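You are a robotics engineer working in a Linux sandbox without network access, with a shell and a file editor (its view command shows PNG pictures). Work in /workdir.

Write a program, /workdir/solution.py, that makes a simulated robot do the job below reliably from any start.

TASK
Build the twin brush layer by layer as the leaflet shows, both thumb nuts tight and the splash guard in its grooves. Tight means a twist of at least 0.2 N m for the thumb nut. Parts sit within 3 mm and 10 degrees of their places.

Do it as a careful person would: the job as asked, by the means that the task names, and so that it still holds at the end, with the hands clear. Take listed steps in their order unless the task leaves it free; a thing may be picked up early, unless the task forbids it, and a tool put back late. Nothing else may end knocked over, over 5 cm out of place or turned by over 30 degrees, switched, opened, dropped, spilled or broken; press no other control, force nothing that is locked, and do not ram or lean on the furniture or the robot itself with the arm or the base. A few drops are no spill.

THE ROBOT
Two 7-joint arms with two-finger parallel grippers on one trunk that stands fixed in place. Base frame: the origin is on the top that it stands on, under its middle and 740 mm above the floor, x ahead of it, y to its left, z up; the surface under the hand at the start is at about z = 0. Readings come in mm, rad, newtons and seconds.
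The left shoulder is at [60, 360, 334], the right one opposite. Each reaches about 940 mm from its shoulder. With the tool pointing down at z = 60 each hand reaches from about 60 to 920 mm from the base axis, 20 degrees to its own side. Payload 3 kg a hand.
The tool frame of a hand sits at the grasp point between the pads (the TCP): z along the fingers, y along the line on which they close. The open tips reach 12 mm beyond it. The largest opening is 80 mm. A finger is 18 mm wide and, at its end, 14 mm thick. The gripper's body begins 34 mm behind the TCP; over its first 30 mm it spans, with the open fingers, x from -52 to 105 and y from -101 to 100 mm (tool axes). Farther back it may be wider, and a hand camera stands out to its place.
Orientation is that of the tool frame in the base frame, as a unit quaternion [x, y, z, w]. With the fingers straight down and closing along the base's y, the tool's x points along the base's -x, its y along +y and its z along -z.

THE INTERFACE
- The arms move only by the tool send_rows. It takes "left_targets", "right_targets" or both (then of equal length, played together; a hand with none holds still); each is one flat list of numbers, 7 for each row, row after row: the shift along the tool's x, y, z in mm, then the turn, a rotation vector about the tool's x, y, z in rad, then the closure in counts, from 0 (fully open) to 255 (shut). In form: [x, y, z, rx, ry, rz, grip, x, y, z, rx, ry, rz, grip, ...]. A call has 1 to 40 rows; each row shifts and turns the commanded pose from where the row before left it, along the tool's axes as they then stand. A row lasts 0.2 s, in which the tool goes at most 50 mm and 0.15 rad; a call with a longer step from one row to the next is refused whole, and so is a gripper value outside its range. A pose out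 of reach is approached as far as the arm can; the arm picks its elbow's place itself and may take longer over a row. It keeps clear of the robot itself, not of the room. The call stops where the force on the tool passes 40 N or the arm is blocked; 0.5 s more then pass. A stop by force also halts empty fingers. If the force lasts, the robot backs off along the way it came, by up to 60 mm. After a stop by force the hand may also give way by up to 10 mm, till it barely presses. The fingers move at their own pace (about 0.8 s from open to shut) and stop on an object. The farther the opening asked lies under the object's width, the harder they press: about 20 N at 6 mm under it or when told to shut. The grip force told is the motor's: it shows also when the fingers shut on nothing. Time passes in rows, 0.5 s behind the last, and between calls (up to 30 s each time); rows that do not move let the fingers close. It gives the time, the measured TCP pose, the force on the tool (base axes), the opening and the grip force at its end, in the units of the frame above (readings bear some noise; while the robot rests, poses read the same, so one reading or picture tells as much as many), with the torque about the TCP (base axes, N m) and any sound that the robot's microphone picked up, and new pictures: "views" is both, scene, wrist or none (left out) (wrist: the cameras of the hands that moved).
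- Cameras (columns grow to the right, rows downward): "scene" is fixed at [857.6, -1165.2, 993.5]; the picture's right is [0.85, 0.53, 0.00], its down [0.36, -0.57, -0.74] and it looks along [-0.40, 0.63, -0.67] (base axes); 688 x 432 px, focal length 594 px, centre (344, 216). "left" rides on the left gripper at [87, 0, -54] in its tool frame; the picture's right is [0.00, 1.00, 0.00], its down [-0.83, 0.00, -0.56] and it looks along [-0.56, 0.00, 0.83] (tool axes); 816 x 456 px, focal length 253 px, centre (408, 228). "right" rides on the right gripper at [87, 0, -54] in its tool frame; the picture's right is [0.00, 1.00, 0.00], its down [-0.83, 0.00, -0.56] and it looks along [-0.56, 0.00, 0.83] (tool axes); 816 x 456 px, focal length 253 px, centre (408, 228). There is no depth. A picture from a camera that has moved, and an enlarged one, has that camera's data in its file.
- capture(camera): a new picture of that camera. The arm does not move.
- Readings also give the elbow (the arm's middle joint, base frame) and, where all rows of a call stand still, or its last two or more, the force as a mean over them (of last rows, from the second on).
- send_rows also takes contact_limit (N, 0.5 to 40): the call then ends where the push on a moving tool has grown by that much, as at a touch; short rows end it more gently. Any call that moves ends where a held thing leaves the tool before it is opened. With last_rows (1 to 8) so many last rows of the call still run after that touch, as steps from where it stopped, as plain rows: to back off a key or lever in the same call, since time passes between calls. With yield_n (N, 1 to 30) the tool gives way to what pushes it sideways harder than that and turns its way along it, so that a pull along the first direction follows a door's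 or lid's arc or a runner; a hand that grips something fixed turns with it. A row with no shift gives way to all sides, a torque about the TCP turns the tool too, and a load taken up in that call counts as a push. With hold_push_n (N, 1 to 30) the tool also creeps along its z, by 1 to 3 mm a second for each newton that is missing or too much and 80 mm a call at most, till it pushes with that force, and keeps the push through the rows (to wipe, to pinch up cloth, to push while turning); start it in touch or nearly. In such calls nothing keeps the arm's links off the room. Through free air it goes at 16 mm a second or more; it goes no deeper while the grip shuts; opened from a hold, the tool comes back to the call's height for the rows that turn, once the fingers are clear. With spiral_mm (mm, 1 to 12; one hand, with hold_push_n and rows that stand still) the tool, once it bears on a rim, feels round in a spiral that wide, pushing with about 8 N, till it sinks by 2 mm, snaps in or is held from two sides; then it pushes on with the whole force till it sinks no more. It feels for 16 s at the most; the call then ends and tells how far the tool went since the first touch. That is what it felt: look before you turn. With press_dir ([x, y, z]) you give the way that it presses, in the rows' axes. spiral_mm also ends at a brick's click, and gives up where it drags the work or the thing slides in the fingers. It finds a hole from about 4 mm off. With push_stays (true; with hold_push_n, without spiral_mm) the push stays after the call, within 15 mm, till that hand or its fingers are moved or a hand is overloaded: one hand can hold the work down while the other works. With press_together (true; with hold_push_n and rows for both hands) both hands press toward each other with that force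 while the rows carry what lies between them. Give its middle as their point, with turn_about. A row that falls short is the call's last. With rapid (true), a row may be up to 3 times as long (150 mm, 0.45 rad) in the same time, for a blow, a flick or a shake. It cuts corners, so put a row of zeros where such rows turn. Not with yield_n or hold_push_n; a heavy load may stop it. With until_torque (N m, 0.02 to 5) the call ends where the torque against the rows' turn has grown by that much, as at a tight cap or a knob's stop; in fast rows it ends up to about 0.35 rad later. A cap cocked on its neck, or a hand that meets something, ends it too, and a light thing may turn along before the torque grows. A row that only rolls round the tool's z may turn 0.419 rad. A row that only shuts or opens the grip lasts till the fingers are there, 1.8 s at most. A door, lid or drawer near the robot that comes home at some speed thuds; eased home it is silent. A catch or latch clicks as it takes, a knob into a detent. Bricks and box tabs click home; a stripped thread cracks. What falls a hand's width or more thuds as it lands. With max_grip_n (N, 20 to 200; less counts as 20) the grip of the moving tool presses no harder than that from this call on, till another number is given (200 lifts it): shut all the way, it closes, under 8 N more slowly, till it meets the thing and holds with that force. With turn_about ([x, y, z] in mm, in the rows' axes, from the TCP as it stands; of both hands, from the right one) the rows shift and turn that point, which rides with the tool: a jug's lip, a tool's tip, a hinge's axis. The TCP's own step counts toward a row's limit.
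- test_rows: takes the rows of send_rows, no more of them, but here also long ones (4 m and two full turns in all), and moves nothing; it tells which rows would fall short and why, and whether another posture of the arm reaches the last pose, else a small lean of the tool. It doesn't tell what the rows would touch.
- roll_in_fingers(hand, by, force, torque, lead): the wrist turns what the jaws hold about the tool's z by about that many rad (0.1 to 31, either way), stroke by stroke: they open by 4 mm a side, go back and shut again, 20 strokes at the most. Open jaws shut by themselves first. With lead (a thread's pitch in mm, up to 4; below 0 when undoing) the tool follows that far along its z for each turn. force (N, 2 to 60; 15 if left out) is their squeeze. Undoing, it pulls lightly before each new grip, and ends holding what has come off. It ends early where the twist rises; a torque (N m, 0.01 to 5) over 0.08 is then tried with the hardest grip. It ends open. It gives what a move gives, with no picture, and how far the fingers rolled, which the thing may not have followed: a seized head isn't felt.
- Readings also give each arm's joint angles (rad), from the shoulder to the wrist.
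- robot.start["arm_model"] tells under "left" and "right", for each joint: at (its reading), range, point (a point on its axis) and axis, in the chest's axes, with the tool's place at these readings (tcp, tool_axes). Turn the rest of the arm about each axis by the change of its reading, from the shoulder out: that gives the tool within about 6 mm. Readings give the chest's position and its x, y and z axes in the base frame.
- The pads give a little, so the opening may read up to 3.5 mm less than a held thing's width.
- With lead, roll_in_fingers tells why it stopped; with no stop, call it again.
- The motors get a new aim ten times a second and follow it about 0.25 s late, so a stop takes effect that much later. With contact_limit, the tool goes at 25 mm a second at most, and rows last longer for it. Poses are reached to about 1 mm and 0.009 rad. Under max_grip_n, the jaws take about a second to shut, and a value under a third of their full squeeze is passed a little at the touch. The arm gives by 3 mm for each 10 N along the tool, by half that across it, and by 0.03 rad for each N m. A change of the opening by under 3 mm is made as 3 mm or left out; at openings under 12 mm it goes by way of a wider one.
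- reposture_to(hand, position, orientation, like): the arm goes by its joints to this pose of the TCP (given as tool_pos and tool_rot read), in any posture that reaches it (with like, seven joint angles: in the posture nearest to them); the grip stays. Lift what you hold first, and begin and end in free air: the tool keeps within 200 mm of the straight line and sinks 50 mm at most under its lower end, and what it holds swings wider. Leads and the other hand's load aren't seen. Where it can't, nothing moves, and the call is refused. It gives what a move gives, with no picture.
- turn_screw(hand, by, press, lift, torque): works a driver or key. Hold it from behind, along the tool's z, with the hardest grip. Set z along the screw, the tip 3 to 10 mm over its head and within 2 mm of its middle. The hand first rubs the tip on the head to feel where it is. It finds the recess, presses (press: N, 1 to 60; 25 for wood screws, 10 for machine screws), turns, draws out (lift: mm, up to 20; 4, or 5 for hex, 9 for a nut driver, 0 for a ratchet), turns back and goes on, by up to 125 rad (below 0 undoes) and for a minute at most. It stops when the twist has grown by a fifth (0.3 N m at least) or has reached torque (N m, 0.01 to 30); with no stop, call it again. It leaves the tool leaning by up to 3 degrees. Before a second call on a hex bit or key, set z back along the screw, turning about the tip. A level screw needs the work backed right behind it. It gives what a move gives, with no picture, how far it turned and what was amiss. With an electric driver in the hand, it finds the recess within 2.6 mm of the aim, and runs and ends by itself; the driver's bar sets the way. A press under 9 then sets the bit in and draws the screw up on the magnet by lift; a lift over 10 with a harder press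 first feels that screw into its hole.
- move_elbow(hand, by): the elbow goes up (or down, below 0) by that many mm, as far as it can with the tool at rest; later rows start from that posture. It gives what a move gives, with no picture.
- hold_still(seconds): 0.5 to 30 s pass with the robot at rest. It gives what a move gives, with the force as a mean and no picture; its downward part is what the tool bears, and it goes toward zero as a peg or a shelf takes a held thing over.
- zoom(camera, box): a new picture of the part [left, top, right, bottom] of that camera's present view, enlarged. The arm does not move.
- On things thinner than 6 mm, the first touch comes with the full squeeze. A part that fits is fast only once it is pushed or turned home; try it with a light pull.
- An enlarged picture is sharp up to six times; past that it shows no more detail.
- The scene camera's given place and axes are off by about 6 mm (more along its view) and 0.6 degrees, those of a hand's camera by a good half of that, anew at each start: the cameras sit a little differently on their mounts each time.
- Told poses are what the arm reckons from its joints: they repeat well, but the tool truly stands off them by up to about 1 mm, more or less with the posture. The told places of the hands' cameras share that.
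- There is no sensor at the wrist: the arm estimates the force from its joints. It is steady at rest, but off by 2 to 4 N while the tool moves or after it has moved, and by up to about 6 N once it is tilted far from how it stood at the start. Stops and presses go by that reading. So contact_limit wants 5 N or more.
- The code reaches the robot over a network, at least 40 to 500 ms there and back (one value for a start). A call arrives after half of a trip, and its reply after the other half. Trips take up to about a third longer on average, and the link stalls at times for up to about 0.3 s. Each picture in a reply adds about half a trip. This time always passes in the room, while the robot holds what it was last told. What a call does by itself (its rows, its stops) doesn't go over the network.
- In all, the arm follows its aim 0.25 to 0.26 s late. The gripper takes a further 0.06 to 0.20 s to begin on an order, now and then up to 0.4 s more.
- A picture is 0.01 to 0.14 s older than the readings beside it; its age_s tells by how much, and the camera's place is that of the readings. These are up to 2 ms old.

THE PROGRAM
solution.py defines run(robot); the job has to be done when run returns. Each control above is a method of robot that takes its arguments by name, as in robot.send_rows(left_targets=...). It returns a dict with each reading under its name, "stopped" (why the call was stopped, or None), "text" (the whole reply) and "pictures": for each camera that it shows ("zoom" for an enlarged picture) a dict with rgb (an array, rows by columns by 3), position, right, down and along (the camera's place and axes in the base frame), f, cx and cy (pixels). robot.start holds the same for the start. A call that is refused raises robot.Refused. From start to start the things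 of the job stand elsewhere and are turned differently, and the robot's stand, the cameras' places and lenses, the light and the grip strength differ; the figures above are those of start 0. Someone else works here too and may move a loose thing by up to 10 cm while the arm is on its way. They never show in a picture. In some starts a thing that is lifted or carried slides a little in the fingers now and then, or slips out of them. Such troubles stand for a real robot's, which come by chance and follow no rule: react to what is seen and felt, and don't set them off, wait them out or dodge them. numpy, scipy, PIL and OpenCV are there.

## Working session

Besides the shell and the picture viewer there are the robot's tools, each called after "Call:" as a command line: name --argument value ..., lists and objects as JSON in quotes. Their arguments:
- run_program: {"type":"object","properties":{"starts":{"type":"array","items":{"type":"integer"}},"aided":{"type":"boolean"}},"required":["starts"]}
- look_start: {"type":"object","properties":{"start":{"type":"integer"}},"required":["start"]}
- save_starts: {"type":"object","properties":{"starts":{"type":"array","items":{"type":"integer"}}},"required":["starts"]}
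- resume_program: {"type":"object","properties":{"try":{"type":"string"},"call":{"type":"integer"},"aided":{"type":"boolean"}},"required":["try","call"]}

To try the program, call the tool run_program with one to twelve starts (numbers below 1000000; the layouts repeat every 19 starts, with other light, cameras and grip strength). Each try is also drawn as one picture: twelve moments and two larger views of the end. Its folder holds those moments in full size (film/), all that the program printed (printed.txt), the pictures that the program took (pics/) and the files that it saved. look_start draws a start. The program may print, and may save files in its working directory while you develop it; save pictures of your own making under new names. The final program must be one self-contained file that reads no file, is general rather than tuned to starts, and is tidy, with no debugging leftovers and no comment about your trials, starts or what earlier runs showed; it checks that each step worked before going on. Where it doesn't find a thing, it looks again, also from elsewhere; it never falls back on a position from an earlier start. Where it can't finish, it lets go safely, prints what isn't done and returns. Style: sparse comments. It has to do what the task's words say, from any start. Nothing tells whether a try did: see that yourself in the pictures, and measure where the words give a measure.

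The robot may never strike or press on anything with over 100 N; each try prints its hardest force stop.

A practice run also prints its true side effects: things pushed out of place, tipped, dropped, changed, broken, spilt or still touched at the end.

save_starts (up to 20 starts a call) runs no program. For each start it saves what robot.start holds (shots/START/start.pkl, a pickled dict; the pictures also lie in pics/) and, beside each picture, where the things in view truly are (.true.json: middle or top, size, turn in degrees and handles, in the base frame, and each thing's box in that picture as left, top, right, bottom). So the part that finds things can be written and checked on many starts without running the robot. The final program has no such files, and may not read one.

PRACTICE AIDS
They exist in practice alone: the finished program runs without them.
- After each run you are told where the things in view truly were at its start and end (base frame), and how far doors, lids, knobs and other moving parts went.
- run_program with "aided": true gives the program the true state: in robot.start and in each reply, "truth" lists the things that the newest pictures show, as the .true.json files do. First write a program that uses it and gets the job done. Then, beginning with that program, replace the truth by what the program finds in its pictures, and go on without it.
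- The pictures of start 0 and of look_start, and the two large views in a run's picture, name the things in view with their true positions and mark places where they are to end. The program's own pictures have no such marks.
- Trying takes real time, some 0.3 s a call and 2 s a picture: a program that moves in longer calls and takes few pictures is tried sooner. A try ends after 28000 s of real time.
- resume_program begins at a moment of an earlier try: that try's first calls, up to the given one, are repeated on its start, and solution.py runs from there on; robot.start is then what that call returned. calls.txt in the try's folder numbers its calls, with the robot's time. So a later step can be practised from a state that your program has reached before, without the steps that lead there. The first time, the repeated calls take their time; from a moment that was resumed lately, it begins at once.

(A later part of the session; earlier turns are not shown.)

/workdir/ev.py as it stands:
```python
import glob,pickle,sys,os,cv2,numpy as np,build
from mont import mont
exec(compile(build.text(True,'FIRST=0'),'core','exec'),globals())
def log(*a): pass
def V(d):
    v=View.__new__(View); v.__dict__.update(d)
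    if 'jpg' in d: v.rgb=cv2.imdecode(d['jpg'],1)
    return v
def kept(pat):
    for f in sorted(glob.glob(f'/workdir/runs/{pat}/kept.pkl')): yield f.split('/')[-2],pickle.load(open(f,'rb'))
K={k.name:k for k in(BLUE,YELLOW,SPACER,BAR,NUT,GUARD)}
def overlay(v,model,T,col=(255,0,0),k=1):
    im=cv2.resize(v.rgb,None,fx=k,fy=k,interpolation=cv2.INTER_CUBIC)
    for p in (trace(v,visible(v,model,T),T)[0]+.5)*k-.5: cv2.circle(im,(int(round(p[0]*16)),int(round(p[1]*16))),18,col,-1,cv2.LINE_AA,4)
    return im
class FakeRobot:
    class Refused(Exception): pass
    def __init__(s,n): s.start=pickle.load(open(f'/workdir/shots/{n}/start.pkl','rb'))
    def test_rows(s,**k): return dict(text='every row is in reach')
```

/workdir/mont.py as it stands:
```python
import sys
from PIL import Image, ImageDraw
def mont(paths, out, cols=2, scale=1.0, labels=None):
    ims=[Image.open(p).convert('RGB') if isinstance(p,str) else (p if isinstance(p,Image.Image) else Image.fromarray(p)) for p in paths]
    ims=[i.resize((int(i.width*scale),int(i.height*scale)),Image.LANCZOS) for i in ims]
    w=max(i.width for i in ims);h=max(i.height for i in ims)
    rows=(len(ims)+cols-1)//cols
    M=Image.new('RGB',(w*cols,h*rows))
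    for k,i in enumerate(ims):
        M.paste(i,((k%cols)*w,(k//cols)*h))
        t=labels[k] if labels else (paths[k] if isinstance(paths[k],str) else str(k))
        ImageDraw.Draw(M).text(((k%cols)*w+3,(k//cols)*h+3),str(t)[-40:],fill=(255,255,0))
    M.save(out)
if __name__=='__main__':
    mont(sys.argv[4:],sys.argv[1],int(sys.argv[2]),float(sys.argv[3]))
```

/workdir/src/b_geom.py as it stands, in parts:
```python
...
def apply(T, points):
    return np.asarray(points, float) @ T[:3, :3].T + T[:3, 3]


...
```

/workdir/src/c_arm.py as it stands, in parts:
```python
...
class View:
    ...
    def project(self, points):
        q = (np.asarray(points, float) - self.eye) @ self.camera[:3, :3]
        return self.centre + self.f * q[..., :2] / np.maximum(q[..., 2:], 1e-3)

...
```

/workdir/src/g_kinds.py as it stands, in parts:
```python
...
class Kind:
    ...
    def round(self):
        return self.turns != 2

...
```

Call:
run_program --starts '[5,4,17,1]' --aided true

```text
start 5: the program ran to its end; ended at 966 s after 694 calls; force stops 0; side effects: none; picture: runs/016_start5/film.png
truly, at the start (base frame, mm): blue brush ring middle [450.0, -405.0, 16.0], turned -42.0 degrees; spacer middle [596.0, -405.0, 16.0], turned -45.0 degrees; yellow brush ring middle [438.0, -546.0, 7.0], turned -110.0 degrees; spacer middle [462.0, -134.0, 16.0], turned -19.0 degrees; blue brush ring middle [390.0, -74.0, 16.0], turned 148.0 degrees; spacer middle [513.0, -164.0, 16.0], turned -42.0 degrees; yellow brush ring middle [520.0, -356.0, 16.0], turned 18.0 degrees; spacer middle [322.0, 53.0, 16.0], turned 9.0 degrees; blue brush ring middle [248.0, -257.0, 16.0], turned 66.0 degrees; spacer middle [609.0, -289.0, 16.0], turned 123.0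 degrees; yellow brush ring middle [477.0, -640.0, 7.0], turned 150.0 degrees; spacer middle [126.0, -40.0, 16.0], turned -113.0 degrees; blue brush ring middle [260.0, -109.0, 16.0], turned -22.0 degrees; spacer middle [694.0, -568.0, 16.0], turned -41.0 degrees; bridge bar middle [357.0, -322.0, 21.0], turned -45.0 degrees; splash guard middle [283.0, 35.0, 59.0], turned -45.0 degrees
truly, at the end (base frame, mm): blue brush ring middle [388.0, -216.0, 65.0], turned -47.0 degrees; spacer middle [424.0, -254.0, 63.0], turned -46.0 degrees; yellow brush ring middle [424.0, -254.0, 77.0], turned -46.0 degrees; spacer middle [425.0, -254.0, 91.0], turned -46.0 degrees; blue brush ring middle [387.0, -216.0, 38.0], turned 133.0 degrees; spacer middle [389.0, -217.0, 107.0], turned 13.0 degrees; yellow brush ring middle [425.0, -255.0, 104.0], turned 14.0 degrees; spacer middle [426.0, -255.0, 118.0], turned -107.0 degrees; blue brush ring middle [390.0, -218.0, 121.0], turned 13.0 degrees; spacer middle [423.0, -252.0, 35.0], turned 133.0 degrees; yellow brush ring middle [423.0, -254.0, 49.0], turned -166.0 degrees; spacer middle [388.0, -216.0, 79.0], turned -167.0 degrees; blue brush ring middle [389.0, -217.0, 93.0], turned -47.0 degrees; spacer middle [387.0, -216.0, 51.0], turned 13.0 degrees; bridge bar middle [409.0, -237.0, 131.0], turned -45.0 degrees; splash guard middle [282.0, 36.0, 59.0], turned -45.0 degrees
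Trouble: the spacer left the fingers.
Trouble: the controller broke the call off; the robot may have moved.
Trouble: the thumb nut does not go onto the thread.
Trouble: the thumb nut does not go onto the thread.
Trouble: the thumb nut does not go onto the thread.
Trouble: the thumb nut does not go onto the thread.
Trouble: the thumb nut does not go onto the thread.
Giving up: the thumb nut could not be dealt with.
Not fitted: thumb nut, thumb nut, splash guard.

start 4: the program ran to its end; ended at 555 s after 419 calls; force stops 0; side effects: none; picture: runs/016_start4/film.png
truly, at the start (base frame, mm): blue brush ring middle [203.0, -193.0, 16.0], turned 90.0 degrees; spacer middle [626.0, -404.0, 16.0], turned 176.0 degrees; yellow brush ring middle [441.0, -570.0, 7.0], turned 141.0 degrees; spacer middle [438.0, -59.0, 16.0], turned 157.0 degrees; blue brush ring middle [339.0, -134.0, 16.0], turned -23.0 degrees; spacer middle [590.0, -226.0, 16.0], turned 152.0 degrees; yellow brush ring middle [544.0, -340.0, 16.0], turned -12.0 degrees; spacer middle [244.0, -23.0, 16.0], turned -72.0 degrees; blue brush ring middle [270.0, -341.0, 10.0], turned 111.0 degrees; spacer middle [667.0, -346.0, 16.0], turned -167.0 degrees; yellow brush ring middle [544.0, -474.0, 16.0], turned 10.0 degrees; spacer middle [78.0, -126.0, 13.0], turned -173.0 degrees; blue brush ring middle [327.0, 95.0, 15.0], turned 128.0 degrees; spacer middle [624.0, -514.0, 16.0], turned -106.0 degrees; bridge bar middle [357.0, -322.0, 21.0], turned -45.0 degrees; splash guard middle [283.0, 35.0, 59.0], turned -45.0 degrees
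truly, at the end (base frame, mm): blue brush ring middle [410.0, -233.0, 60.0], turned 134.0 degrees; spacer middle [447.0, -270.0, 60.0], turned -166.0 degrees; yellow brush ring middle [447.0, -269.0, 46.0], turned -164.0 degrees; spacer middle [446.0, -269.0, 88.0], turned 74.0 degrees; blue brush ring middle [410.0, -233.0, 32.0], turned -44.0 degrees; spacer middle [410.0, -233.0, 74.0], turned -165.0 degrees; yellow brush ring middle [446.0, -269.0, 102.0], turned 15.0 degrees; spacer middle [410.0, -233.0, 102.0], turned -105.0 degrees; blue brush ring middle [409.0, -232.0, 88.0], turned -166.0 degrees; spacer middle [410.0, -233.0, 46.0], turned -104.0 degrees; yellow brush ring middle [446.0, -270.0, 74.0], turned 15.0 degrees; spacer middle [78.0, -126.0, 13.0], turned -173.0 degrees; blue brush ring middle [327.0, 95.0, 15.0], turned 128.0 degrees; spacer middle [446.0, -269.0, 32.0], turned -105.0 degrees; bridge bar middle [463.0, -418.0, 14.0], turned -61.0 degrees; splash guard middle [283.0, 35.0, 59.0], turned -45.0 degrees
Trouble: the blue ring cannot be gripped where it lies.
Trouble: the blue ring cannot be gripped where it lies.
Trouble: the blue ring cannot be gripped where it lies.
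Trouble: the blue ring cannot be gripped where it lies.
Trouble: the blue ring cannot be gripped where it lies.
Trouble: the blue ring cannot be gripped where it lies.
Giving up: the blue ring could not be dealt with.
Not fitted: blue ring, spacer, bridge bar, thumb nut, thumb nut, splash guard.

start 17: the program ran to its end; ended at 1212 s after 783 calls; force stops 0; side effects: none; picture: runs/016_start17/film.png
truly, at the start (base frame, mm): blue brush ring middle [201.0, -246.0, 14.0], turned -32.0 degrees; spacer middle [626.0, -342.0, 16.0], turned -21.0 degrees; yellow brush ring middle [417.0, -457.0, 15.0], turned 29.0 degrees; spacer middle [463.0, -114.0, 16.0], turned 123.0 degrees; blue brush ring middle [389.0, -79.0, 16.0], turned -161.0 degrees; spacer middle [549.0, -192.0, 16.0], turned 112.0 degrees; yellow brush ring middle [522.0, -334.0, 16.0], turned -149.0 degrees; spacer middle [329.0, 80.0, 16.0], turned -116.0 degrees; blue brush ring middle [76.0, -206.0, 7.0], turned -26.0 degrees; spacer middle [608.0, -279.0, 16.0], turned -70.0 degrees; yellow brush ring middle [503.0, -499.0, 16.0], turned -59.0 degrees; spacer middle [115.0, -42.0, 16.0], turned -49.0 degrees; blue brush ring middle [171.0, 34.0, 16.0], turned -106.0 degrees; spacer middle [578.0, -593.0, 16.0], turned 73.0 degrees; bridge bar middle [357.0, -322.0, 21.0], turned -45.0 degrees; splash guard middle [283.0, 35.0, 59.0], turned -45.0 degrees
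truly, at the end (base frame, mm): blue brush ring middle [410.0, -233.0, 116.0], turned 15.0 degrees; spacer middle [446.0, -270.0, 32.0], turned 15.0 degrees; yellow brush ring middle [447.0, -269.0, 102.0], turned 75.0 degrees; spacer middle [409.0, -232.0, 74.0], turned 74.0 degrees; blue brush ring middle [409.0, -232.0, 60.0], turned -166.0 degrees; spacer middle [447.0, -270.0, 88.0], turned 135.0 degrees; yellow brush ring middle [446.0, -270.0, 74.0], turned -105.0 degrees; spacer middle [447.0, -270.0, 116.0], turned 135.0 degrees; blue brush ring middle [409.0, -233.0, 88.0], turned -106.0 degrees; spacer middle [446.0, -269.0, 60.0], turned -45.0 degrees; yellow brush ring middle [446.0, -269.0, 46.0], turned -45.0 degrees; spacer middle [409.0, -233.0, 102.0], turned -106.0 degrees; blue brush ring middle [410.0, -233.0, 32.0], turned -166.0 degrees; spacer middle [409.0, -232.0, 46.0], turned 74.0 degrees; bridge bar middle [428.0, -252.0, 127.0], turned -46.0 degrees; splash guard middle [328.0, 94.0, 11.0], turned -37.0 degrees
Trouble: the blue ring cannot be gripped where it lies.
Trouble: the thumb nut is no longer where it was seen.
Trouble: the splash guard does not go into its grooves.
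Trouble: the splash guard does not go into its grooves.
Trouble: the splash guard left the fingers.
Trouble: no splash guard was found.
Trouble: the splash guard cannot be gripped where it lies.
Trouble: no splash guard was found.
Giving up: the splash guard could not be dealt with.
Not fitted: splash guard.

start 1: the program ran to its end; ended at 511 s after 516 calls; force stops 0; side effects: none; picture: runs/016_start1/film.png
truly, at the start (base frame, mm): blue brush ring middle [283.0, -425.0, 10.0], turned 37.0 degrees; spacer middle [691.0, -337.0, 14.0], turned -66.0 degrees; yellow brush ring middle [393.0, -464.0, 16.0], turned -134.0 degrees; spacer middle [265.0, -177.0, 16.0], turned 88.0 degrees; blue brush ring middle [449.0, -168.0, 16.0], turned 43.0 degrees; spacer middle [477.0, -368.0, 16.0], turned 39.0 degrees; yellow brush ring middle [592.0, -384.0, 16.0], turned -12.0 degrees; spacer middle [203.0, -43.0, 16.0], turned 28.0 degrees; blue brush ring middle [100.0, -232.0, 11.0], turned 105.0 degrees; spacer middle [497.0, -244.0, 16.0], turned -119.0 degrees; yellow brush ring middle [489.0, -489.0, 16.0], turned 46.0 degrees; blue brush ring middle [281.0, 46.0, 16.0], turned -145.0 degrees; spacer middle [607.0, -645.0, 16.0], turned -168.0 degrees; bridge bar middle [322.0, -357.0, 21.0], turned -45.0 degrees; splash guard middle [247.0, 0.0, 59.0], turned -45.0 degrees; thumb nut middle [135.0, 40.0, 18.0], turned 163.0 degrees
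truly, at the end (base frame, mm): blue brush ring middle [374.0, -268.0, 60.0], turned 135.0 degrees; spacer middle [691.0, -337.0, 14.0], turned -66.0 degrees; yellow brush ring middle [410.0, -305.0, 46.0], turned -106.0 degrees; blue brush ring middle [374.0, -268.0, 32.0], turned 14.0 degrees; spacer middle [410.0, -305.0, 60.0], turned 75.0 degrees; yellow brush ring middle [411.0, -304.0, 102.0], turned 15.0 degrees; blue brush ring middle [100.0, -232.0, 11.0], turned 105.0 degrees; spacer middle [374.0, -268.0, 46.0], turned -104.0 degrees; yellow brush ring middle [411.0, -305.0, 74.0], turned 15.0 degrees; spacer middle [374.0, -268.0, 102.0], turned -105.0 degrees; blue brush ring middle [374.0, -268.0, 88.0], turned 136.0 degrees; spacer middle [411.0, -304.0, 32.0], turned -105.0 degrees; bridge bar middle [598.0, -538.0, 14.0], turned -61.0 degrees; splash guard middle [247.0, 0.0, 59.0], turned -45.0 degrees; thumb nut middle [135.0, 40.0, 18.0], turned 163.0 degrees; thumb nut middle [655.0, -450.0, 18.0], turned 34.0 degrees
Trouble: the blue ring cannot be gripped where it lies.
Trouble: the blue ring cannot be gripped where it lies.
Trouble: the blue ring cannot be gripped where it lies.
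Trouble: the blue ring cannot be gripped where it lies.
Trouble: the blue ring cannot be gripped where it lies.
Trouble: the blue ring cannot be gripped where it lies.
Giving up: the blue ring could not be dealt with.
Not fitted: blue ring, spacer, bridge bar, thumb nut, thumb nut, splash guard.
```

```bash
cd /workdir && echo S5; grep -n -B7 'TROUBLE the spacer' runs/016_start5/log.txt | cut -c1-250;  sed -n '/STEP thumb/,$p' runs/016_start5/log.txt | head -24 | cut -c1-420; grep -n -i -e roll -e broke runs/016_start5/calls.txt | head; echo S17;  sed -n '/STEP thumb/,$p' runs/016_start17/log.txt | grep -v -e survey -e 'guard fits' | head -75 | cut -c1-420
```

```text
S5
85-   stage 108.00 [0.1 -0.3 107.4] [-0.2 0.1 -0.3] [0.2 0.4 0.5] True
86-on base spacer 0.66 [0.1 0.4 0.7]
87-base 0.77 [-0.2 0.6] -45.45
88-STEP spacer [-26.0 0.0 74.0] 234.10
89-examine spacer 0.85 [462.2 -134.5 16.6] 0.66
90-grasp [462.2 -134.5 23.6] roll -51.76 tilt 0.66 rel -0.00 fold 389.09 room 3.80
91-gripped 23.00 [0.1]
92:TROUBLE the spacer left the fingers 245.70
STEP thumb nut [-26.0 0.0 141.0] 544.20
examine thumb nut 0.75 [750.4 -435.9 18.6] 0.74
grasp [750.5 -435.9 26.6] roll 73.78 tilt 0.74 rel 0.00 fold 617.45 room 5.00
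gripped 25.00 [45.2]
in hand thumb nut 0.78 [-0.2 -0.0 8.2] change [-0.2 -0.0 -0.1] [0.4 0.1 -0.0]
   stage 164.90 [-0.2 0.5 164.5] [-0.4 -0.1 -0.1] [0.9 -0.7 0.4] True
   stage 161.90 [-0.1 0.3 162.2] [0.0 0.1 0.0] [0.7 -0.2 -0.4] True
   stage 158.90 [0.3 -0.6 159.1] [0.1 0.0 0.0] [-0.3 -1.0 0.3] True
   stage 156.90 [-0.4 0.2 156.9] [0.0 0.1 0.0] [-0.9 -0.2 0.4] True
   stage 148.90 [-0.3 0.1 148.8] [0.2 -0.3 -0.1] [1.0 0.2 -0.1] True
TROUBLE the controller broke the call off; the robot may have moved 564.70
guard fits [0.25, 0.39, 0.67]
survey [('thu', 236, 4, 18), ('thu', 365, -180, 18), ('spl', 283, 35, 59)]
examine thumb nut 0.80 [239.6 3.8 18.6] 0.34
grasp [239.6 3.8 28.6] roll -63.74 tilt 16.25 rel -16.00 fold 295.87 room 3.28
gripped 24.70 [45.0]
in hand thumb nut 0.84 [3.1 -0.0 10.6] change [-0.3 -0.0 -0.4] [0.3 0.4 -0.1]
put down [497.7 -502.2 9.0] [-1.1 -0.5 0.5] [-0.2 1.8 0.6]
examine thumb nut 0.75 [496.9 -502.7 18.5] 0.33
grasp [496.9 -502.7 26.5] roll -60.65 tilt 0.33 rel -0.00 fold 384.10 room 5.00
gripped 24.80 [45.0]
in hand thumb nut 0.75 [0.4 -0.0 7.9] change [0.2 -0.0 -0.5] [0.4 0.1 0.0]
   stage 164.90 [0.8 0.8 165.7] [-0.0 -0.2 -0.1] [0.4 0.5 0.0] True
   stage 161.90 [0.7 0.5 164.8] [-0.0 -0.2 -0.1] [1.5 -1.2 -0.1] False
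S17
STEP thumb nut [-26.0 0.0 141.0] 563.30
examine thumb nut 0.82 [727.7 -387.1 18.2] 0.47
grasp [727.8 -387.1 26.2] roll 69.84 tilt 0.47 rel -0.00 fold 590.60 room 5.00
gripped 25.50 [30.7]
in hand thumb nut 0.84 [0.6 0.1 7.0] change [-0.2 0.1 0.0] [0.3 0.4 -0.0]
   stage 164.90 [-0.2 0.2 164.3] [0.1 -0.1 0.0] [-1.4 0.8 -0.2] True
   stage 161.90 [-0.2 0.2 162.2] [0.1 -0.1 0.0] [0.0 1.2 -0.1] True
   stage 158.90 [0.0 0.0 159.2] [0.1 -0.1 0.0] [0.0 1.0 0.5] True
   stage 156.90 [0.0 0.2 156.5] [0.1 -0.1 0.0] [0.0 1.0 0.7] True
   stage 148.90 [-0.2 -0.5 148.7] [-0.4 -0.1 0.0] [-1.4 1.4 -0.3] True
roll [409.2 -232.9 150.3] 40.60 2.07 None 7 20.07 | s rolled: 20.071 / strokes: 7
on base thumb nut 0.87 [-0.2 0.4 3.1]
roll [408.5 -232.1 148.1] 40.20 2.07 None 6 15.71 | s rolled: 15.708 / strokes: 6
on base thumb nut 0.83 [-0.2 0.6 -0.0]
on base thumb nut 0.79 [-0.9 0.1 0.1]
base 0.77 [-0.7 -0.0] -44.42
STEP thumb nut [26.0 0.0 141.0] 716.80
examine thumb nut 0.31 [105.8 -4.5 18.0] 16.93
TROUBLE the thumb nut is no longer where it was seen 723.50
examine thumb nut 0.86 [178.1 -29.0 18.2] 0.52
grasp [178.2 -29.0 26.2] roll 30.91 tilt 0.52 rel -0.00 fold 282.52 room 3.45
gripped 25.20 [31.1]
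in hand thumb nut 0.86 [0.2 0.1 8.5] change [-0.2 0.1 0.3] [0.5 0.5 -0.0]
   stage 164.90 [0.1 -0.6 164.8] [0.2 0.0 -0.1] [-2.1 0.6 0.2] True
   stage 161.90 [0.6 -0.1 162.4] [-0.2 0.1 0.3] [-0.5 0.5 0.0] True
   stage 158.90 [0.1 -0.1 159.0] [-0.2 0.1 -0.2] [-0.9 0.9 0.6] True
   stage 156.90 [0.1 -0.3 156.3] [0.3 0.1 0.3] [-0.2 0.8 -0.3] True
   stage 148.90 [-0.2 0.6 152.7] [-0.2 0.1 -0.2] [-0.6 -0.6 -0.5] False
roll [445.8 -269.5 157.6] 40.20 1.73 None 7 19.02 | s rolled: 19.024 / strokes: 7
on base thumb nut 0.88 [-0.4 -0.3 3.4]
roll [446.0 -269.4 149.4] 39.20 1.75 None 6 15.71 | s rolled: 15.708 / strokes: 6
on base thumb nut 0.87 [-0.2 -0.4 0.4]
on base thumb nut 0.87 [-0.6 -0.7 0.7]
base 0.68 [-0.4 0.1] -45.37
STEP splash guard [0.0 50.3 75.0] 899.80
examine splash guard 0.80 [283.6 34.6 58.4] 3.07
grasp [285.5 32.9 106.3] roll 29.94 tilt 3.07 rel -0.00 fold 363.03 room 5.00
gripped 3.50 [30.8]
in hand splash guard 0.71 [0.7 0.2 46.2] change [1.4 0.2 -1.3] [-0.1 1.1 -0.0]
   stage 110.45 [0.6 -0.0 110.8] [0.0 -0.0 0.1] [0.4 0.8 -1.0] True
   stage 106.45 [-0.1 -0.0 106.7] [0.0 -0.0 0.1] [0.6 0.6 -1.2] True
   stage 103.45 [-0.2 -0.1 104.0] [0.2 0.0 0.1] [0.7 1.5 1.7] True
   stage 73.50 [-0.5 -0.7 99.7] [0.5 0.1 -0.0] [-0.5 0.5 -1.3] False
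in hand splash guard 0.83 [-0.4 0.4 43.4] change [-1.1 0.2 -2.8] [-0.0 -0.4 0.2]
   stage 110.45 [0.8 -0.1 110.7] [-0.1 -0.1 -0.3] [0.5 0.1 -1.3] True
   stage 106.45 [0.2 -0.0 106.2] [-0.1 -0.1 0.2] [-0.2 0.6 0.5] True
   stage 103.45 [-0.0 0.5 104.2] [0.1 0.0 0.2] [-0.7 -0.8 0.8] True
   stage 73.50 [0.6 0.2 100.7] [0.3 0.5 -0.1] [-0.9 0.5 -0.2] False
in hand splash guard 0.84 [-0.8 0.4 43.3] change [-0.4 0.0 -0.1] [-0.1 -0.4 0.1]
   stage 110.45 [-0.0 0.1 110.5] [0.1 -0.1 -0.1] [0.0 1.0 -0.9] True
   stage 106.45 [-0.0 0.1 106.7] [0.1 -0.1 -0.1] [0.8 -0.4 -0.1] True
   stage 103.45 [-0.0 -0.3 103.0] [-0.3 -0.2 0.3] [-0.3 1.5 0.4] True
   stage 73.50 [0.4 -0.5 100.9] [-0.2 -0.0 0.1] [-0.7 0.6 -1.0] False
in hand splash guard 0.83 [-1.5 0.4 43.1] change [-0.6 0.0 -0.2] [-0.0 -0.8 0.0]
   stage 110.45 [0.1 -0.2 110.8] [0.4 0.2 0.2] [0.1 1.8 -0.5] True
   stage 106.45 [-0.2 0.1 106.3] [-0.1 0.0 -0.4] [0.2 0.5 -1.1] True
   stage 103.45 [-0.3 -0.2 103.4] [-0.1 0.0 0.2] [-1.1 0.2 0.2] True
   stage 73.50 [0.4 -0.8 100.9] [0.1 0.2 -0.0] [-0.6 0.4 -0.4] False
in hand splash guard 0.73 [-1.4 0.3 42.2] change [0.1 -0.2 -0.9] [0.2 -0.6 0.0]
   stage 110.45 [1.2 -0.5 110.3] [-0.1 -0.2 -0.0] [1.1 0.8 -1.7] True
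   stage 106.45 [-1.1 0.2 106.5] [-0.1 -0.2 -0.0] [1.3 1.9 -0.1] True
   stage 103.45 [0.0 0.5 103.0] [-0.1 0.4 -0.0] [-0.7 -0.2 -1.4] True
   stage 73.50 [0.2 0.1 100.9] [-0.1 0.4 -0.0] [-0.2 1.3 -1.4] False
in hand splash guard 0.79 [-2.5 0.4 42.4] change [-1.2 0.2 0.2] [-0.2 -1.1 -0.1]
   stage 110.45 [1.3 -0.2 110.3] [0.0 0.3 -0.1] [-1.2 1.3 -1.1] True
   stage 106.45 [-0.4 -0.4 106.4] [0.1 -0.2 -0.1] [-1.0 1.8 -1.6] True
   stage 103.45 [-0.5 0.6 103.9] [-0.0 -0.1 -0.1] [-0.8 -0.6 -0.4] True
   stage 73.50 [0.3 0.0 100.6] [-0.0 0.2 0.2] [0.1 0.6 -1.7] False
TROUBLE the splash guard does not go into its grooves 947.60
   stage 90.39 [-0.9 0.3 89.9] [0.3 -0.1 -0.0] [-0.8 0.4 -1.7] True
   stage 84.39 [-0.1 0.4 84.7] [0.2 0.4 -0.0] [0.6 0.8 -1.1] True
   stage 58.39 [0.8 -0.6 69.2] [0.1 -0.3 -0.1] [-0.3 1.0 0.9] False
examine splash guard 0.76 [281.7 37.1 58.0] 0.42
grasp [282.0 37.0 106.0] roll 29.31 tilt 0.42 rel 0.00 fold 367.32 room 5.00
gripped 3.50 [30.7]
```

```bash
cd /workdir && awk '$2>555 && $2<572' runs/016_start5/calls.txt; ls runs/016_start5/film; cat > s.py <<'EOF'
from ev import *
ims=[]
for name,ks in kept('016_start17'):
    g=[k for k in ks if k['tag']=='in_hand' and k['kind']=='splash guard']
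    for k in (g[0],g[2]): 
        v=V(k['views'][0]); ims.append(overlay(v,guard_model,k['T'])); print(k['T'].round(3))
mont(ims,'v/a.png',2,0.95)
EOF
python3 s.py
```

```text
426 555.4 s send_rows
427 555.6 s test_rows
428 558.7 s send_rows
429 559.6 s send_rows
430 559.7 s zoom
431 560.9 s send_rows
432 561.9 s send_rows
433 562.8 s send_rows
434 563.6 s send_rows
435 564.7 s send_rows
00_0s.png
01_44s.png
02_82s.png
03_118s.png
04_165s.png
05_232s.png
06_290s.png
07_401s.png
08_559s.png
09_738s.png
10_865s.png
11_966s.png
[[-7.04000e-01 -7.10000e-01 -1.10000e-02  4.64290e+02]
 [ 7.10000e-01 -7.04000e-01  1.70000e-02 -2.15450e+02]
 [-1.90000e-02  4.00000e-03  1.00000e+00  1.15844e+02]
 [ 0.00000e+00  0.00000e+00  0.00000e+00  1.00000e+00]]
[[-7.01000e-01 -7.13000e-01  6.00000e-03  4.62573e+02]
 [ 7.13000e-01 -7.01000e-01 -1.00000e-03 -2.14065e+02]
 [ 5.00000e-03  4.00000e-03  1.00000e+00  1.14904e+02]
 [ 0.00000e+00  0.00000e+00  0.00000e+00  1.00000e+00]]
```

View /workdir/v/a.png

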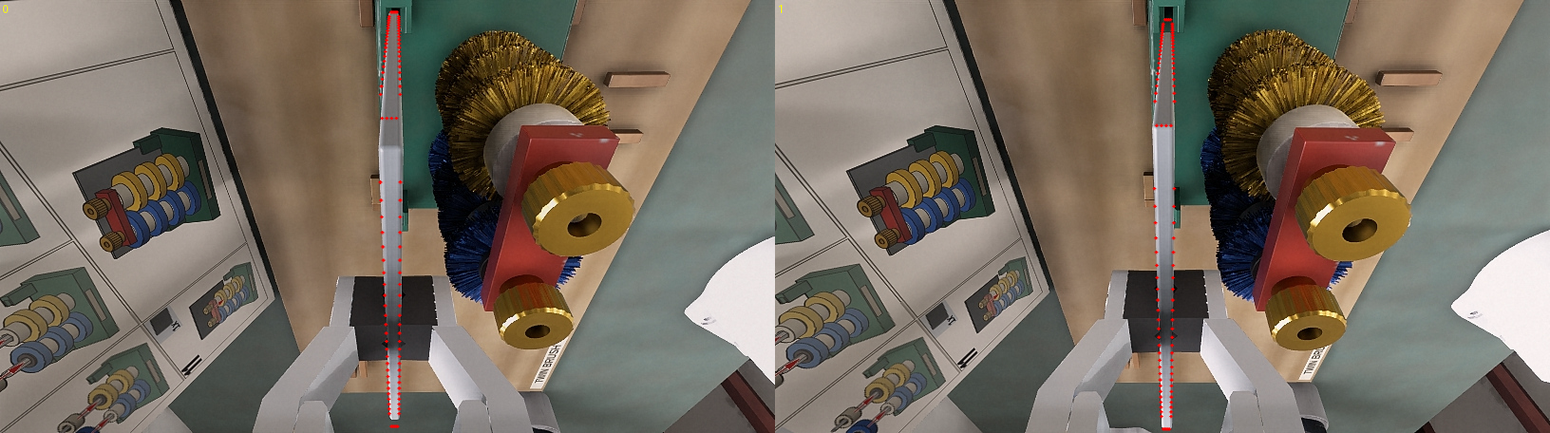

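```bash
cd /workdir && cat > s.py <<'EOF'
from ev import *
ims=[]
for name,ks in kept('016_start17'):
    g=[k for k in ks if k['tag']=='in_hand' and k['kind']=='splash guard']
    B=[k for k in ks if k['tag']=='on_base' and k['kind']=='bridge bar'][-1]['seat']
    for k in g[:4]: 
        v=V(k['views'][0]); c=v.project(apply(k['T'],(-65.5,0,-50))); c2=v.project(apply(k['T'],(65.5,0,-50)))
        c=min(c,c2,key=lambda p:p[1]); x0=int(c[0])-35
        im=overlay(v,guard_model,k['T'],k=5)[:350,x0*5:x0*5+350]; ims.append(im); print(v.f)
    e=[k for k in ks if k['tag']=='examine' and k['kind']=='splash guard'][0]
    mont([overlay(V(e['views'][0]),guard_model,e['T'])],'v/b.png',1,1)
    k=[k for k in ks if k['tag']=='on_base' and k['kind']=='blue ring'][0]
mont(ims,'v/a.png',4,1)
EOF
python3 s.py; ls runs/016_start17/pics | wc -l; ls runs/016_start17/pics | head -20; ls runs/016_start17/film
```

```text
343.7
339.7
334.7
334.9
316
000_left.json
000_left.png
000_right.json
000_right.png
000_scene.json
000_scene.png
006_right.json
006_right.png
007_zoom.json
007_zoom.png
010_zoom.json
010_zoom.png
012_zoom.json
012_zoom.png
015_zoom.json
015_zoom.png
018_right.json
018_right.png
022_right.json
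022_right.png
00_0s.png
01_41s.png
02_83s.png
03_121s.png
04_170s.png
05_236s.png
06_331s.png
07_456s.png
08_712s.png
09_895s.png
10_1046s.png
11_1212s.png
```

View /workdir/v/a.png

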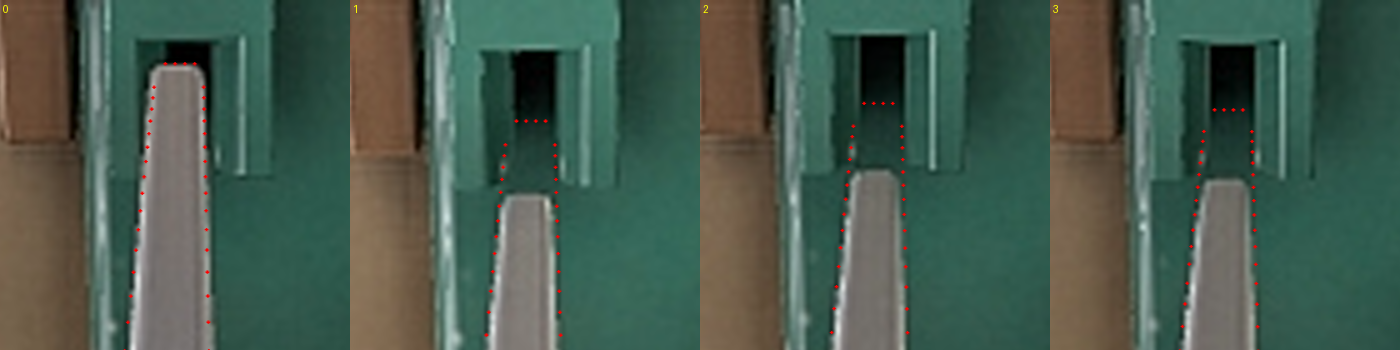

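```bash
cd /workdir; ls; wc -l src/*; cat build.py; cat src/a_head.py src/a_const.py src/b_geom.py src/c_arm.py
```

```text
ba.pkl
ba.py
basefit.pkl
build.py
dv.py
ev.py
ev1.py
fitbase.py
fitdisc.py
lib0.py
mont.py
pics
plan_all.py
runs
s.py
shots
sim_all.py
solution.py
src
start0
t2.py
tri.py
v
   17 src/a_const.py
   14 src/a_head.py
  101 src/b_geom.py
  179 src/c_arm.py
  176 src/d_fit.py
   44 src/dev_collect.py
   18 src/dev_log.py
   54 src/dev_phys.py
   96 src/dev_stage1.py
   63 src/e_see.py
   54 src/f_models.py
  104 src/g_kinds.py
  171 src/h_room.py
  483 src/i_job.py
   21 src/x_roll.py
 1595 total
import sys,re
P=['a_head','a_const','b_geom','c_arm','d_fit','e_see','f_models','g_kinds','h_room','i_job']
def text(dev,extra=''):
    T=[open(f'/workdir/src/{p}.py').read() for p in P]
    if dev: return T[0]+open('/workdir/src/dev_log.py').read()+''.join(T[1:])+'\n'+extra+'\n'
    return ''.join(l for l in ''.join(T).splitlines(True) if not l.rstrip().endswith('# dev'))
if __name__=='__main__':
    open('/workdir/solution.py','w').write(text(sys.argv[1]=='dev','\n'.join(sys.argv[2:])))
"""Builds the twin brush: seven layers on two hex shafts, bridge bar, two thumb nuts, splash guard.

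Lengths are in mm, poses are 4x4 matrices in the robot's base frame.
"""
import itertools
from dataclasses import dataclass, replace
from functools import partial

import cv2
import numpy as np
from scipy.optimize import least_squares
from scipy.spatial import cKDTree
from scipy.spatial.transform import Rotation


UP = np.array([0.0, 0.0, 1.0])

FULL_OPENING = 80.0
WRIST_BACK, WRIST_ASIDE = 207.0, 88.0
TRAVEL_Z = 200.0
STAND_OFF = 70.0

# The kit, in the axes of its base: x from the left shaft to the right one, y towards the guard, z from the table.
SHAFT_X, PLATE_Z, SHOULDER_Z, TIP_Z = 26.0, 25.0, 117.8, 145.9
POST_Z, GROOVE_Y = 50.45, 50.3
BOARD_X, BOARD_Y, BOARD_Z = (-420.0, 420.0), (-150.0, 170.0), 9.0
LAYER = 14.0
BAR_HALF = np.array([42.0, 13.0, 4.5])
GUARD_HALF = np.array([65.5, 2.0, 50.0])
THREAD_LEAD = 1.25
NUT_TORQUE = 0.3
# ---------------------------------------------------------------- geometry

def pose(position=(0, 0, 0), rotvec=(0, 0, 0)):
    T = np.eye(4)
    T[:3, :3] = Rotation.from_rotvec(np.array(rotvec, float)).as_matrix()
    T[:3, 3] = position
    return T


def level(position, yaw=0.0):
    return pose(position, (0, 0, yaw))


def shifted(T, by):
    return pose(by) @ T


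def raised_to(T, z):
    return shifted(T, (0, 0, z - T[2, 3]))


def apply(T, points):
    return np.asarray(points, float) @ T[:3, :3].T + T[:3, 3]


def inverse(T):
    return np.linalg.inv(T)


def unit(v):
    return v / np.maximum(np.linalg.norm(v, axis=-1, keepdims=True), 1e-9)


def wrap(angle, period=2 * np.pi):
    return (angle + period / 2) % period - period / 2


def ramp(x, low, high):
    return np.clip((x - low) / (high - low), 0, 1)


def heading(v):
    return np.arctan2(v[1], v[0])


def gap(a, b):
    """Level distance between two points."""
    return float(np.hypot(a[0] - b[0], a[1] - b[1]))


def rotvec_of(T):
    return Rotation.from_matrix(T[:3, :3]).as_rotvec()


def apart(A, B):
    """About how far the hand's outer parts go between two poses."""
    return float(np.linalg.norm(A[:3, 3] - B[:3, 3]) + 50 * np.linalg.norm(A[:3, :3] - B[:3, :3]))


def swing(a, b):
    """The shortest rotation vector from direction a to direction b."""
    axis = np.cross(a, b)
    return unit(axis) * np.arctan2(np.linalg.norm(axis), np.dot(a, b))


def tilt_of(T):
    return float(np.arccos(np.clip(T[2, 2], -1, 1)))


def lean_of(H):
    """How far the hand leans, camera side up, against the axis of a thing that has this pose in the tool's axes."""
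    return float(np.arctan2(H[0, 2], -H[2, 2]))


def hand_pose(position, yaw, tilt=(0, 0, 0)):
    """Fingers down, the camera's side towards yaw, then tilted about the base axes."""
    return pose(position, tilt) @ level((0, 0, 0), yaw) @ pose(rotvec=(np.pi, 0, 0))


def yaw_and_tilt(T):
    tilt = swing(-UP, T[:3, 2])
    return heading(Rotation.from_rotvec(-tilt).apply(T[:3, 0].copy())), tilt


def grid(*spans, step):
    axes = [np.linspace(a, b, int(np.ceil((b - a) / step)) + 1) for a, b in spans]
    return np.stack(np.meshgrid(*axes, indexing='ij'), -1).reshape(-1, len(spans))


def ring_points(radius, z, count):
    a = np.arange(count) * 2 * np.pi / count
    return np.c_[radius * np.cos(a), radius * np.sin(a), np.full(count, z)]


def column(radius, bottom, top, step=5.0):
    count = int(max(8, 2 * np.pi * radius / step))
    wall = [ring_points(radius, z, count) for (z,) in grid((bottom, top), step=step)]
    lid = [ring_points(r, top, count) for r in np.arange(0, radius, 7.0)]
    return np.vstack(wall + lid)


# ---------------------------------------------------------------- arms

class Trouble(Exception):
    """A step went wrong."""


class View:
    """A picture with the pose of the camera that took it."""

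    def __init__(self, picture, camera):
        self.rgb, self.camera = np.asarray(picture['rgb']), camera
        self.f, self.centre = float(picture['f']), np.array([picture['cx'], picture['cy']], float) - 0.5
        self.size = np.array(self.rgb.shape[1::-1])

    @property
    def eye(self):
        return self.camera[:3, 3]

    def depth(self, points):
        return (np.asarray(points, float) - self.eye) @ self.camera[:3, 2]

    def project(self, points):
        q = (np.asarray(points, float) - self.eye) @ self.camera[:3, :3]
        return self.centre + self.f * q[..., :2] / np.maximum(q[..., 2:], 1e-3)

    def shows(self, points, border=2):
        px = self.project(points)
        return (self.depth(points) > 1) & np.all((px >= border) & (px < self.size - border), -1)


class Arm:
    def __init__(self, robot, name, shared):
        self.robot, self.name, self.shared = robot, name, shared
        start = robot.start
        model = start['arm_model'][name]
        self.shoulder = np.add(start['chest position'], model['point'][0])
        self.wrist_middle = np.mean(model['range'][6])
        self.wrist_sense = np.sign(np.dot(model['axis'][6], model['tool_axes'][2]))
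        self.easy_roll = -self.wrist_sense * self.wrist_middle
        self.aim = self.pose
        told = start['pictures'][name]
        axes = Rotation.from_matrix(np.c_[told['right'], told['down'], told['along']])
        self.mount = inverse(self.pose) @ pose(told['position'], axes.as_rotvec())
        self.mount0 = self.mount  # dev
        self.width = FULL_OPENING

    def read(self, key):
        return np.array(self.shared['readings'][f'{self.name}_{key}'], float)

    @property
    def pose(self):
        T = pose(self.read('tool_pos'))
        T[:3, :3] = Rotation.from_quat(self.read('tool_rot')).as_matrix()
        return T

    @property
    def opening(self):
        return float(self.read('opening'))

    def roll(self, T):
        """The hand's turn away from the middle of the wrist's range."""
        return wrap(yaw_and_tilt(T)[0] - np.pi - heading(T[:3, 3] - self.shoulder) - self.easy_roll)

    def wrist(self, T):
        """Where the forearm ends."""
        z = T[:3, 2]
        back = T[:3, 3] - WRIST_BACK * z
        inward = self.shoulder - back
        return back + WRIST_ASIDE * unit(inward - (inward @ z) * z)

    def fold(self, T):
        return float(np.linalg.norm(self.wrist(T) - self.shoulder))

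    def suits(self, T):
        return abs(self.roll(T)) < 2.8 and 190 < self.fold(T) < 730

    def strain(self, T):
        """How near the pose brings the wrist or the elbow to its stop."""
        return ramp(abs(self.roll(T)), 2.2, 2.8) + ramp(self.fold(T), 250, 190) + ramp(self.fold(T), 670, 730)

    def turn_to(self, T):
        return np.hypot(self.roll(T) - self.roll(self.aim), np.linalg.norm(yaw_and_tilt(T)[1] - yaw_and_tilt(self.aim)[1]))

    def path(self, goals, step, turn, start=None):
        """Poses through the goals, rolling the way that stays within the wrist's range."""
        poses, here = [], self.aim if start is None else start
        for goal in goals:
            (yaw, tilt), (end_yaw, end_tilt) = yaw_and_tilt(here), yaw_and_tilt(goal)
            a, b = here[:3, 3], goal[:3, 3]
            by = self.roll(goal) - self.roll(here) + wrap(heading(b - self.shoulder) - heading(a - self.shoulder))
            angle = np.hypot(by, np.linalg.norm(end_tilt - tilt))
            count = int(max(1, np.ceil(np.linalg.norm(b - a) / step), np.ceil(angle / turn)))
            for k in np.arange(1, count + 1) / count:
                poses.append(hand_pose(a + k * (b - a), yaw + k * by, tilt + k * (end_tilt - tilt)))
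            here = goal
        return poses

    def rows(self, poses):
        grip = float(round(255 * (1 - np.clip(self.width / FULL_OPENING, 0, 1))))
        steps = [inverse(a) @ b for a, b in zip([self.aim] + poses, poses)]
        return {f'{self.name}_targets': [float(x) for s in steps for x in (*s[:3, 3], *rotvec_of(s), grip)]}

    def reaches(self, *goals):
        try:
            reply = self.robot.test_rows(**self.rows(self.path(goals, 400, 0.7)))
        except self.robot.Refused:
            return False
        return 'short' not in reply['text']

    def note(self, reply, aim=None):
        """Takes over the readings and keeps track of the commanded pose, which the arm follows within 1 mm."""
        self.shared['readings'] = reply
        miss = inverse(self.aim if aim is None else aim) @ self.pose
        off = max(np.linalg.norm(miss[:3, 3]), 100 * np.linalg.norm(rotvec_of(miss)))
        if aim is None or reply['stopped'] or off > 3:
            self.aim = self.pose
        else:
            self.aim = aim @ pose(0.25 * miss[:3, 3], 0.25 * rotvec_of(miss))
        return not reply['stopped'] and off < 8

    def move(self, *goals, step=45.0, turn=0.13, **options):
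        """True if the hand got there without a stop."""
        poses = self.path([goal for goal in goals for _ in range(2)], step, turn)[:-1]
        for k in range(0, len(poses), 40):
            part = poses[k:k + 40]
            if not self.note(self.robot.send_rows(**self.rows(part), **options), part[-1]):
                return False
        return True

    def go(self, *goals, **options):
        if not self.move(*goals, **options):
            raise Trouble(f'the {self.name} arm did not get where it was sent')

    def descend(self, goal, stages, limit):
        """Comes down gently in stages, each reckoned from where the hand really stands, which works off the joints' friction."""
        for above in stages:
            self.aim = self.pose
            arrived = self.move(shifted(goal, above * UP), step=4, contact_limit=limit)
            log('   stage', above, (self.pose - goal)[:3, 3], np.degrees(rotvec_of(self.pose @ inverse(goal))), self.read('ft_force'), arrived)  # dev
            if not arrived:
                return False
        return True

    def grip(self, width):
        self.width = width
        self.note(self.robot.send_rows(**self.rows([self.aim])), self.aim)

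    def unwind(self):
        """Rolls the wrist back to the middle of its range."""
        by = self.wrist_sense * (self.wrist_middle - self.read('joint angles')[6])
        poses = [self.aim @ level((0, 0, 0), by * k / 12) for k in range(1, 13)]
        self.note(self.robot.send_rows(**self.rows(poses)), poses[-1])

    def raise_elbow(self):
        if abs(self.read('joint angles')[2]) > 0.7:
            try:
                self.note(self.robot.move_elbow(hand=self.name, by=200), self.aim)
            except self.robot.Refused:
                pass

    def view(self, picture):
        """The camera is placed by the tool's pose, so that what is seen and what is moved share one frame."""
        return View(picture, self.pose @ self.mount)

    def look(self):
        return self.view(self.robot.capture(camera=self.name)['pictures'][self.name])

    def zoom(self, points):
        """An enlarged picture that holds these points."""
        whole = self.view(self.robot.start['pictures'][self.name])
        px = np.clip(whole.project(points), 0, whole.size)
        size = np.clip(np.max(np.ptp(px, axis=0) / whole.size), 1 / 6, 1) * whole.size
        corner = np.clip((px.min(0) + px.max(0) - size) / 2, 0, whole.size - size)
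        box = [int(round(x)) for x in (*corner, *(corner + size))]
        picture = self.robot.zoom(camera=self.name, box=box)['pictures']['zoom']
        _told.append((self.pose, self.mount0, np.c_[picture['right'], picture['down'], picture['along'], picture['position']]))  # dev
        return self.view(picture)
```

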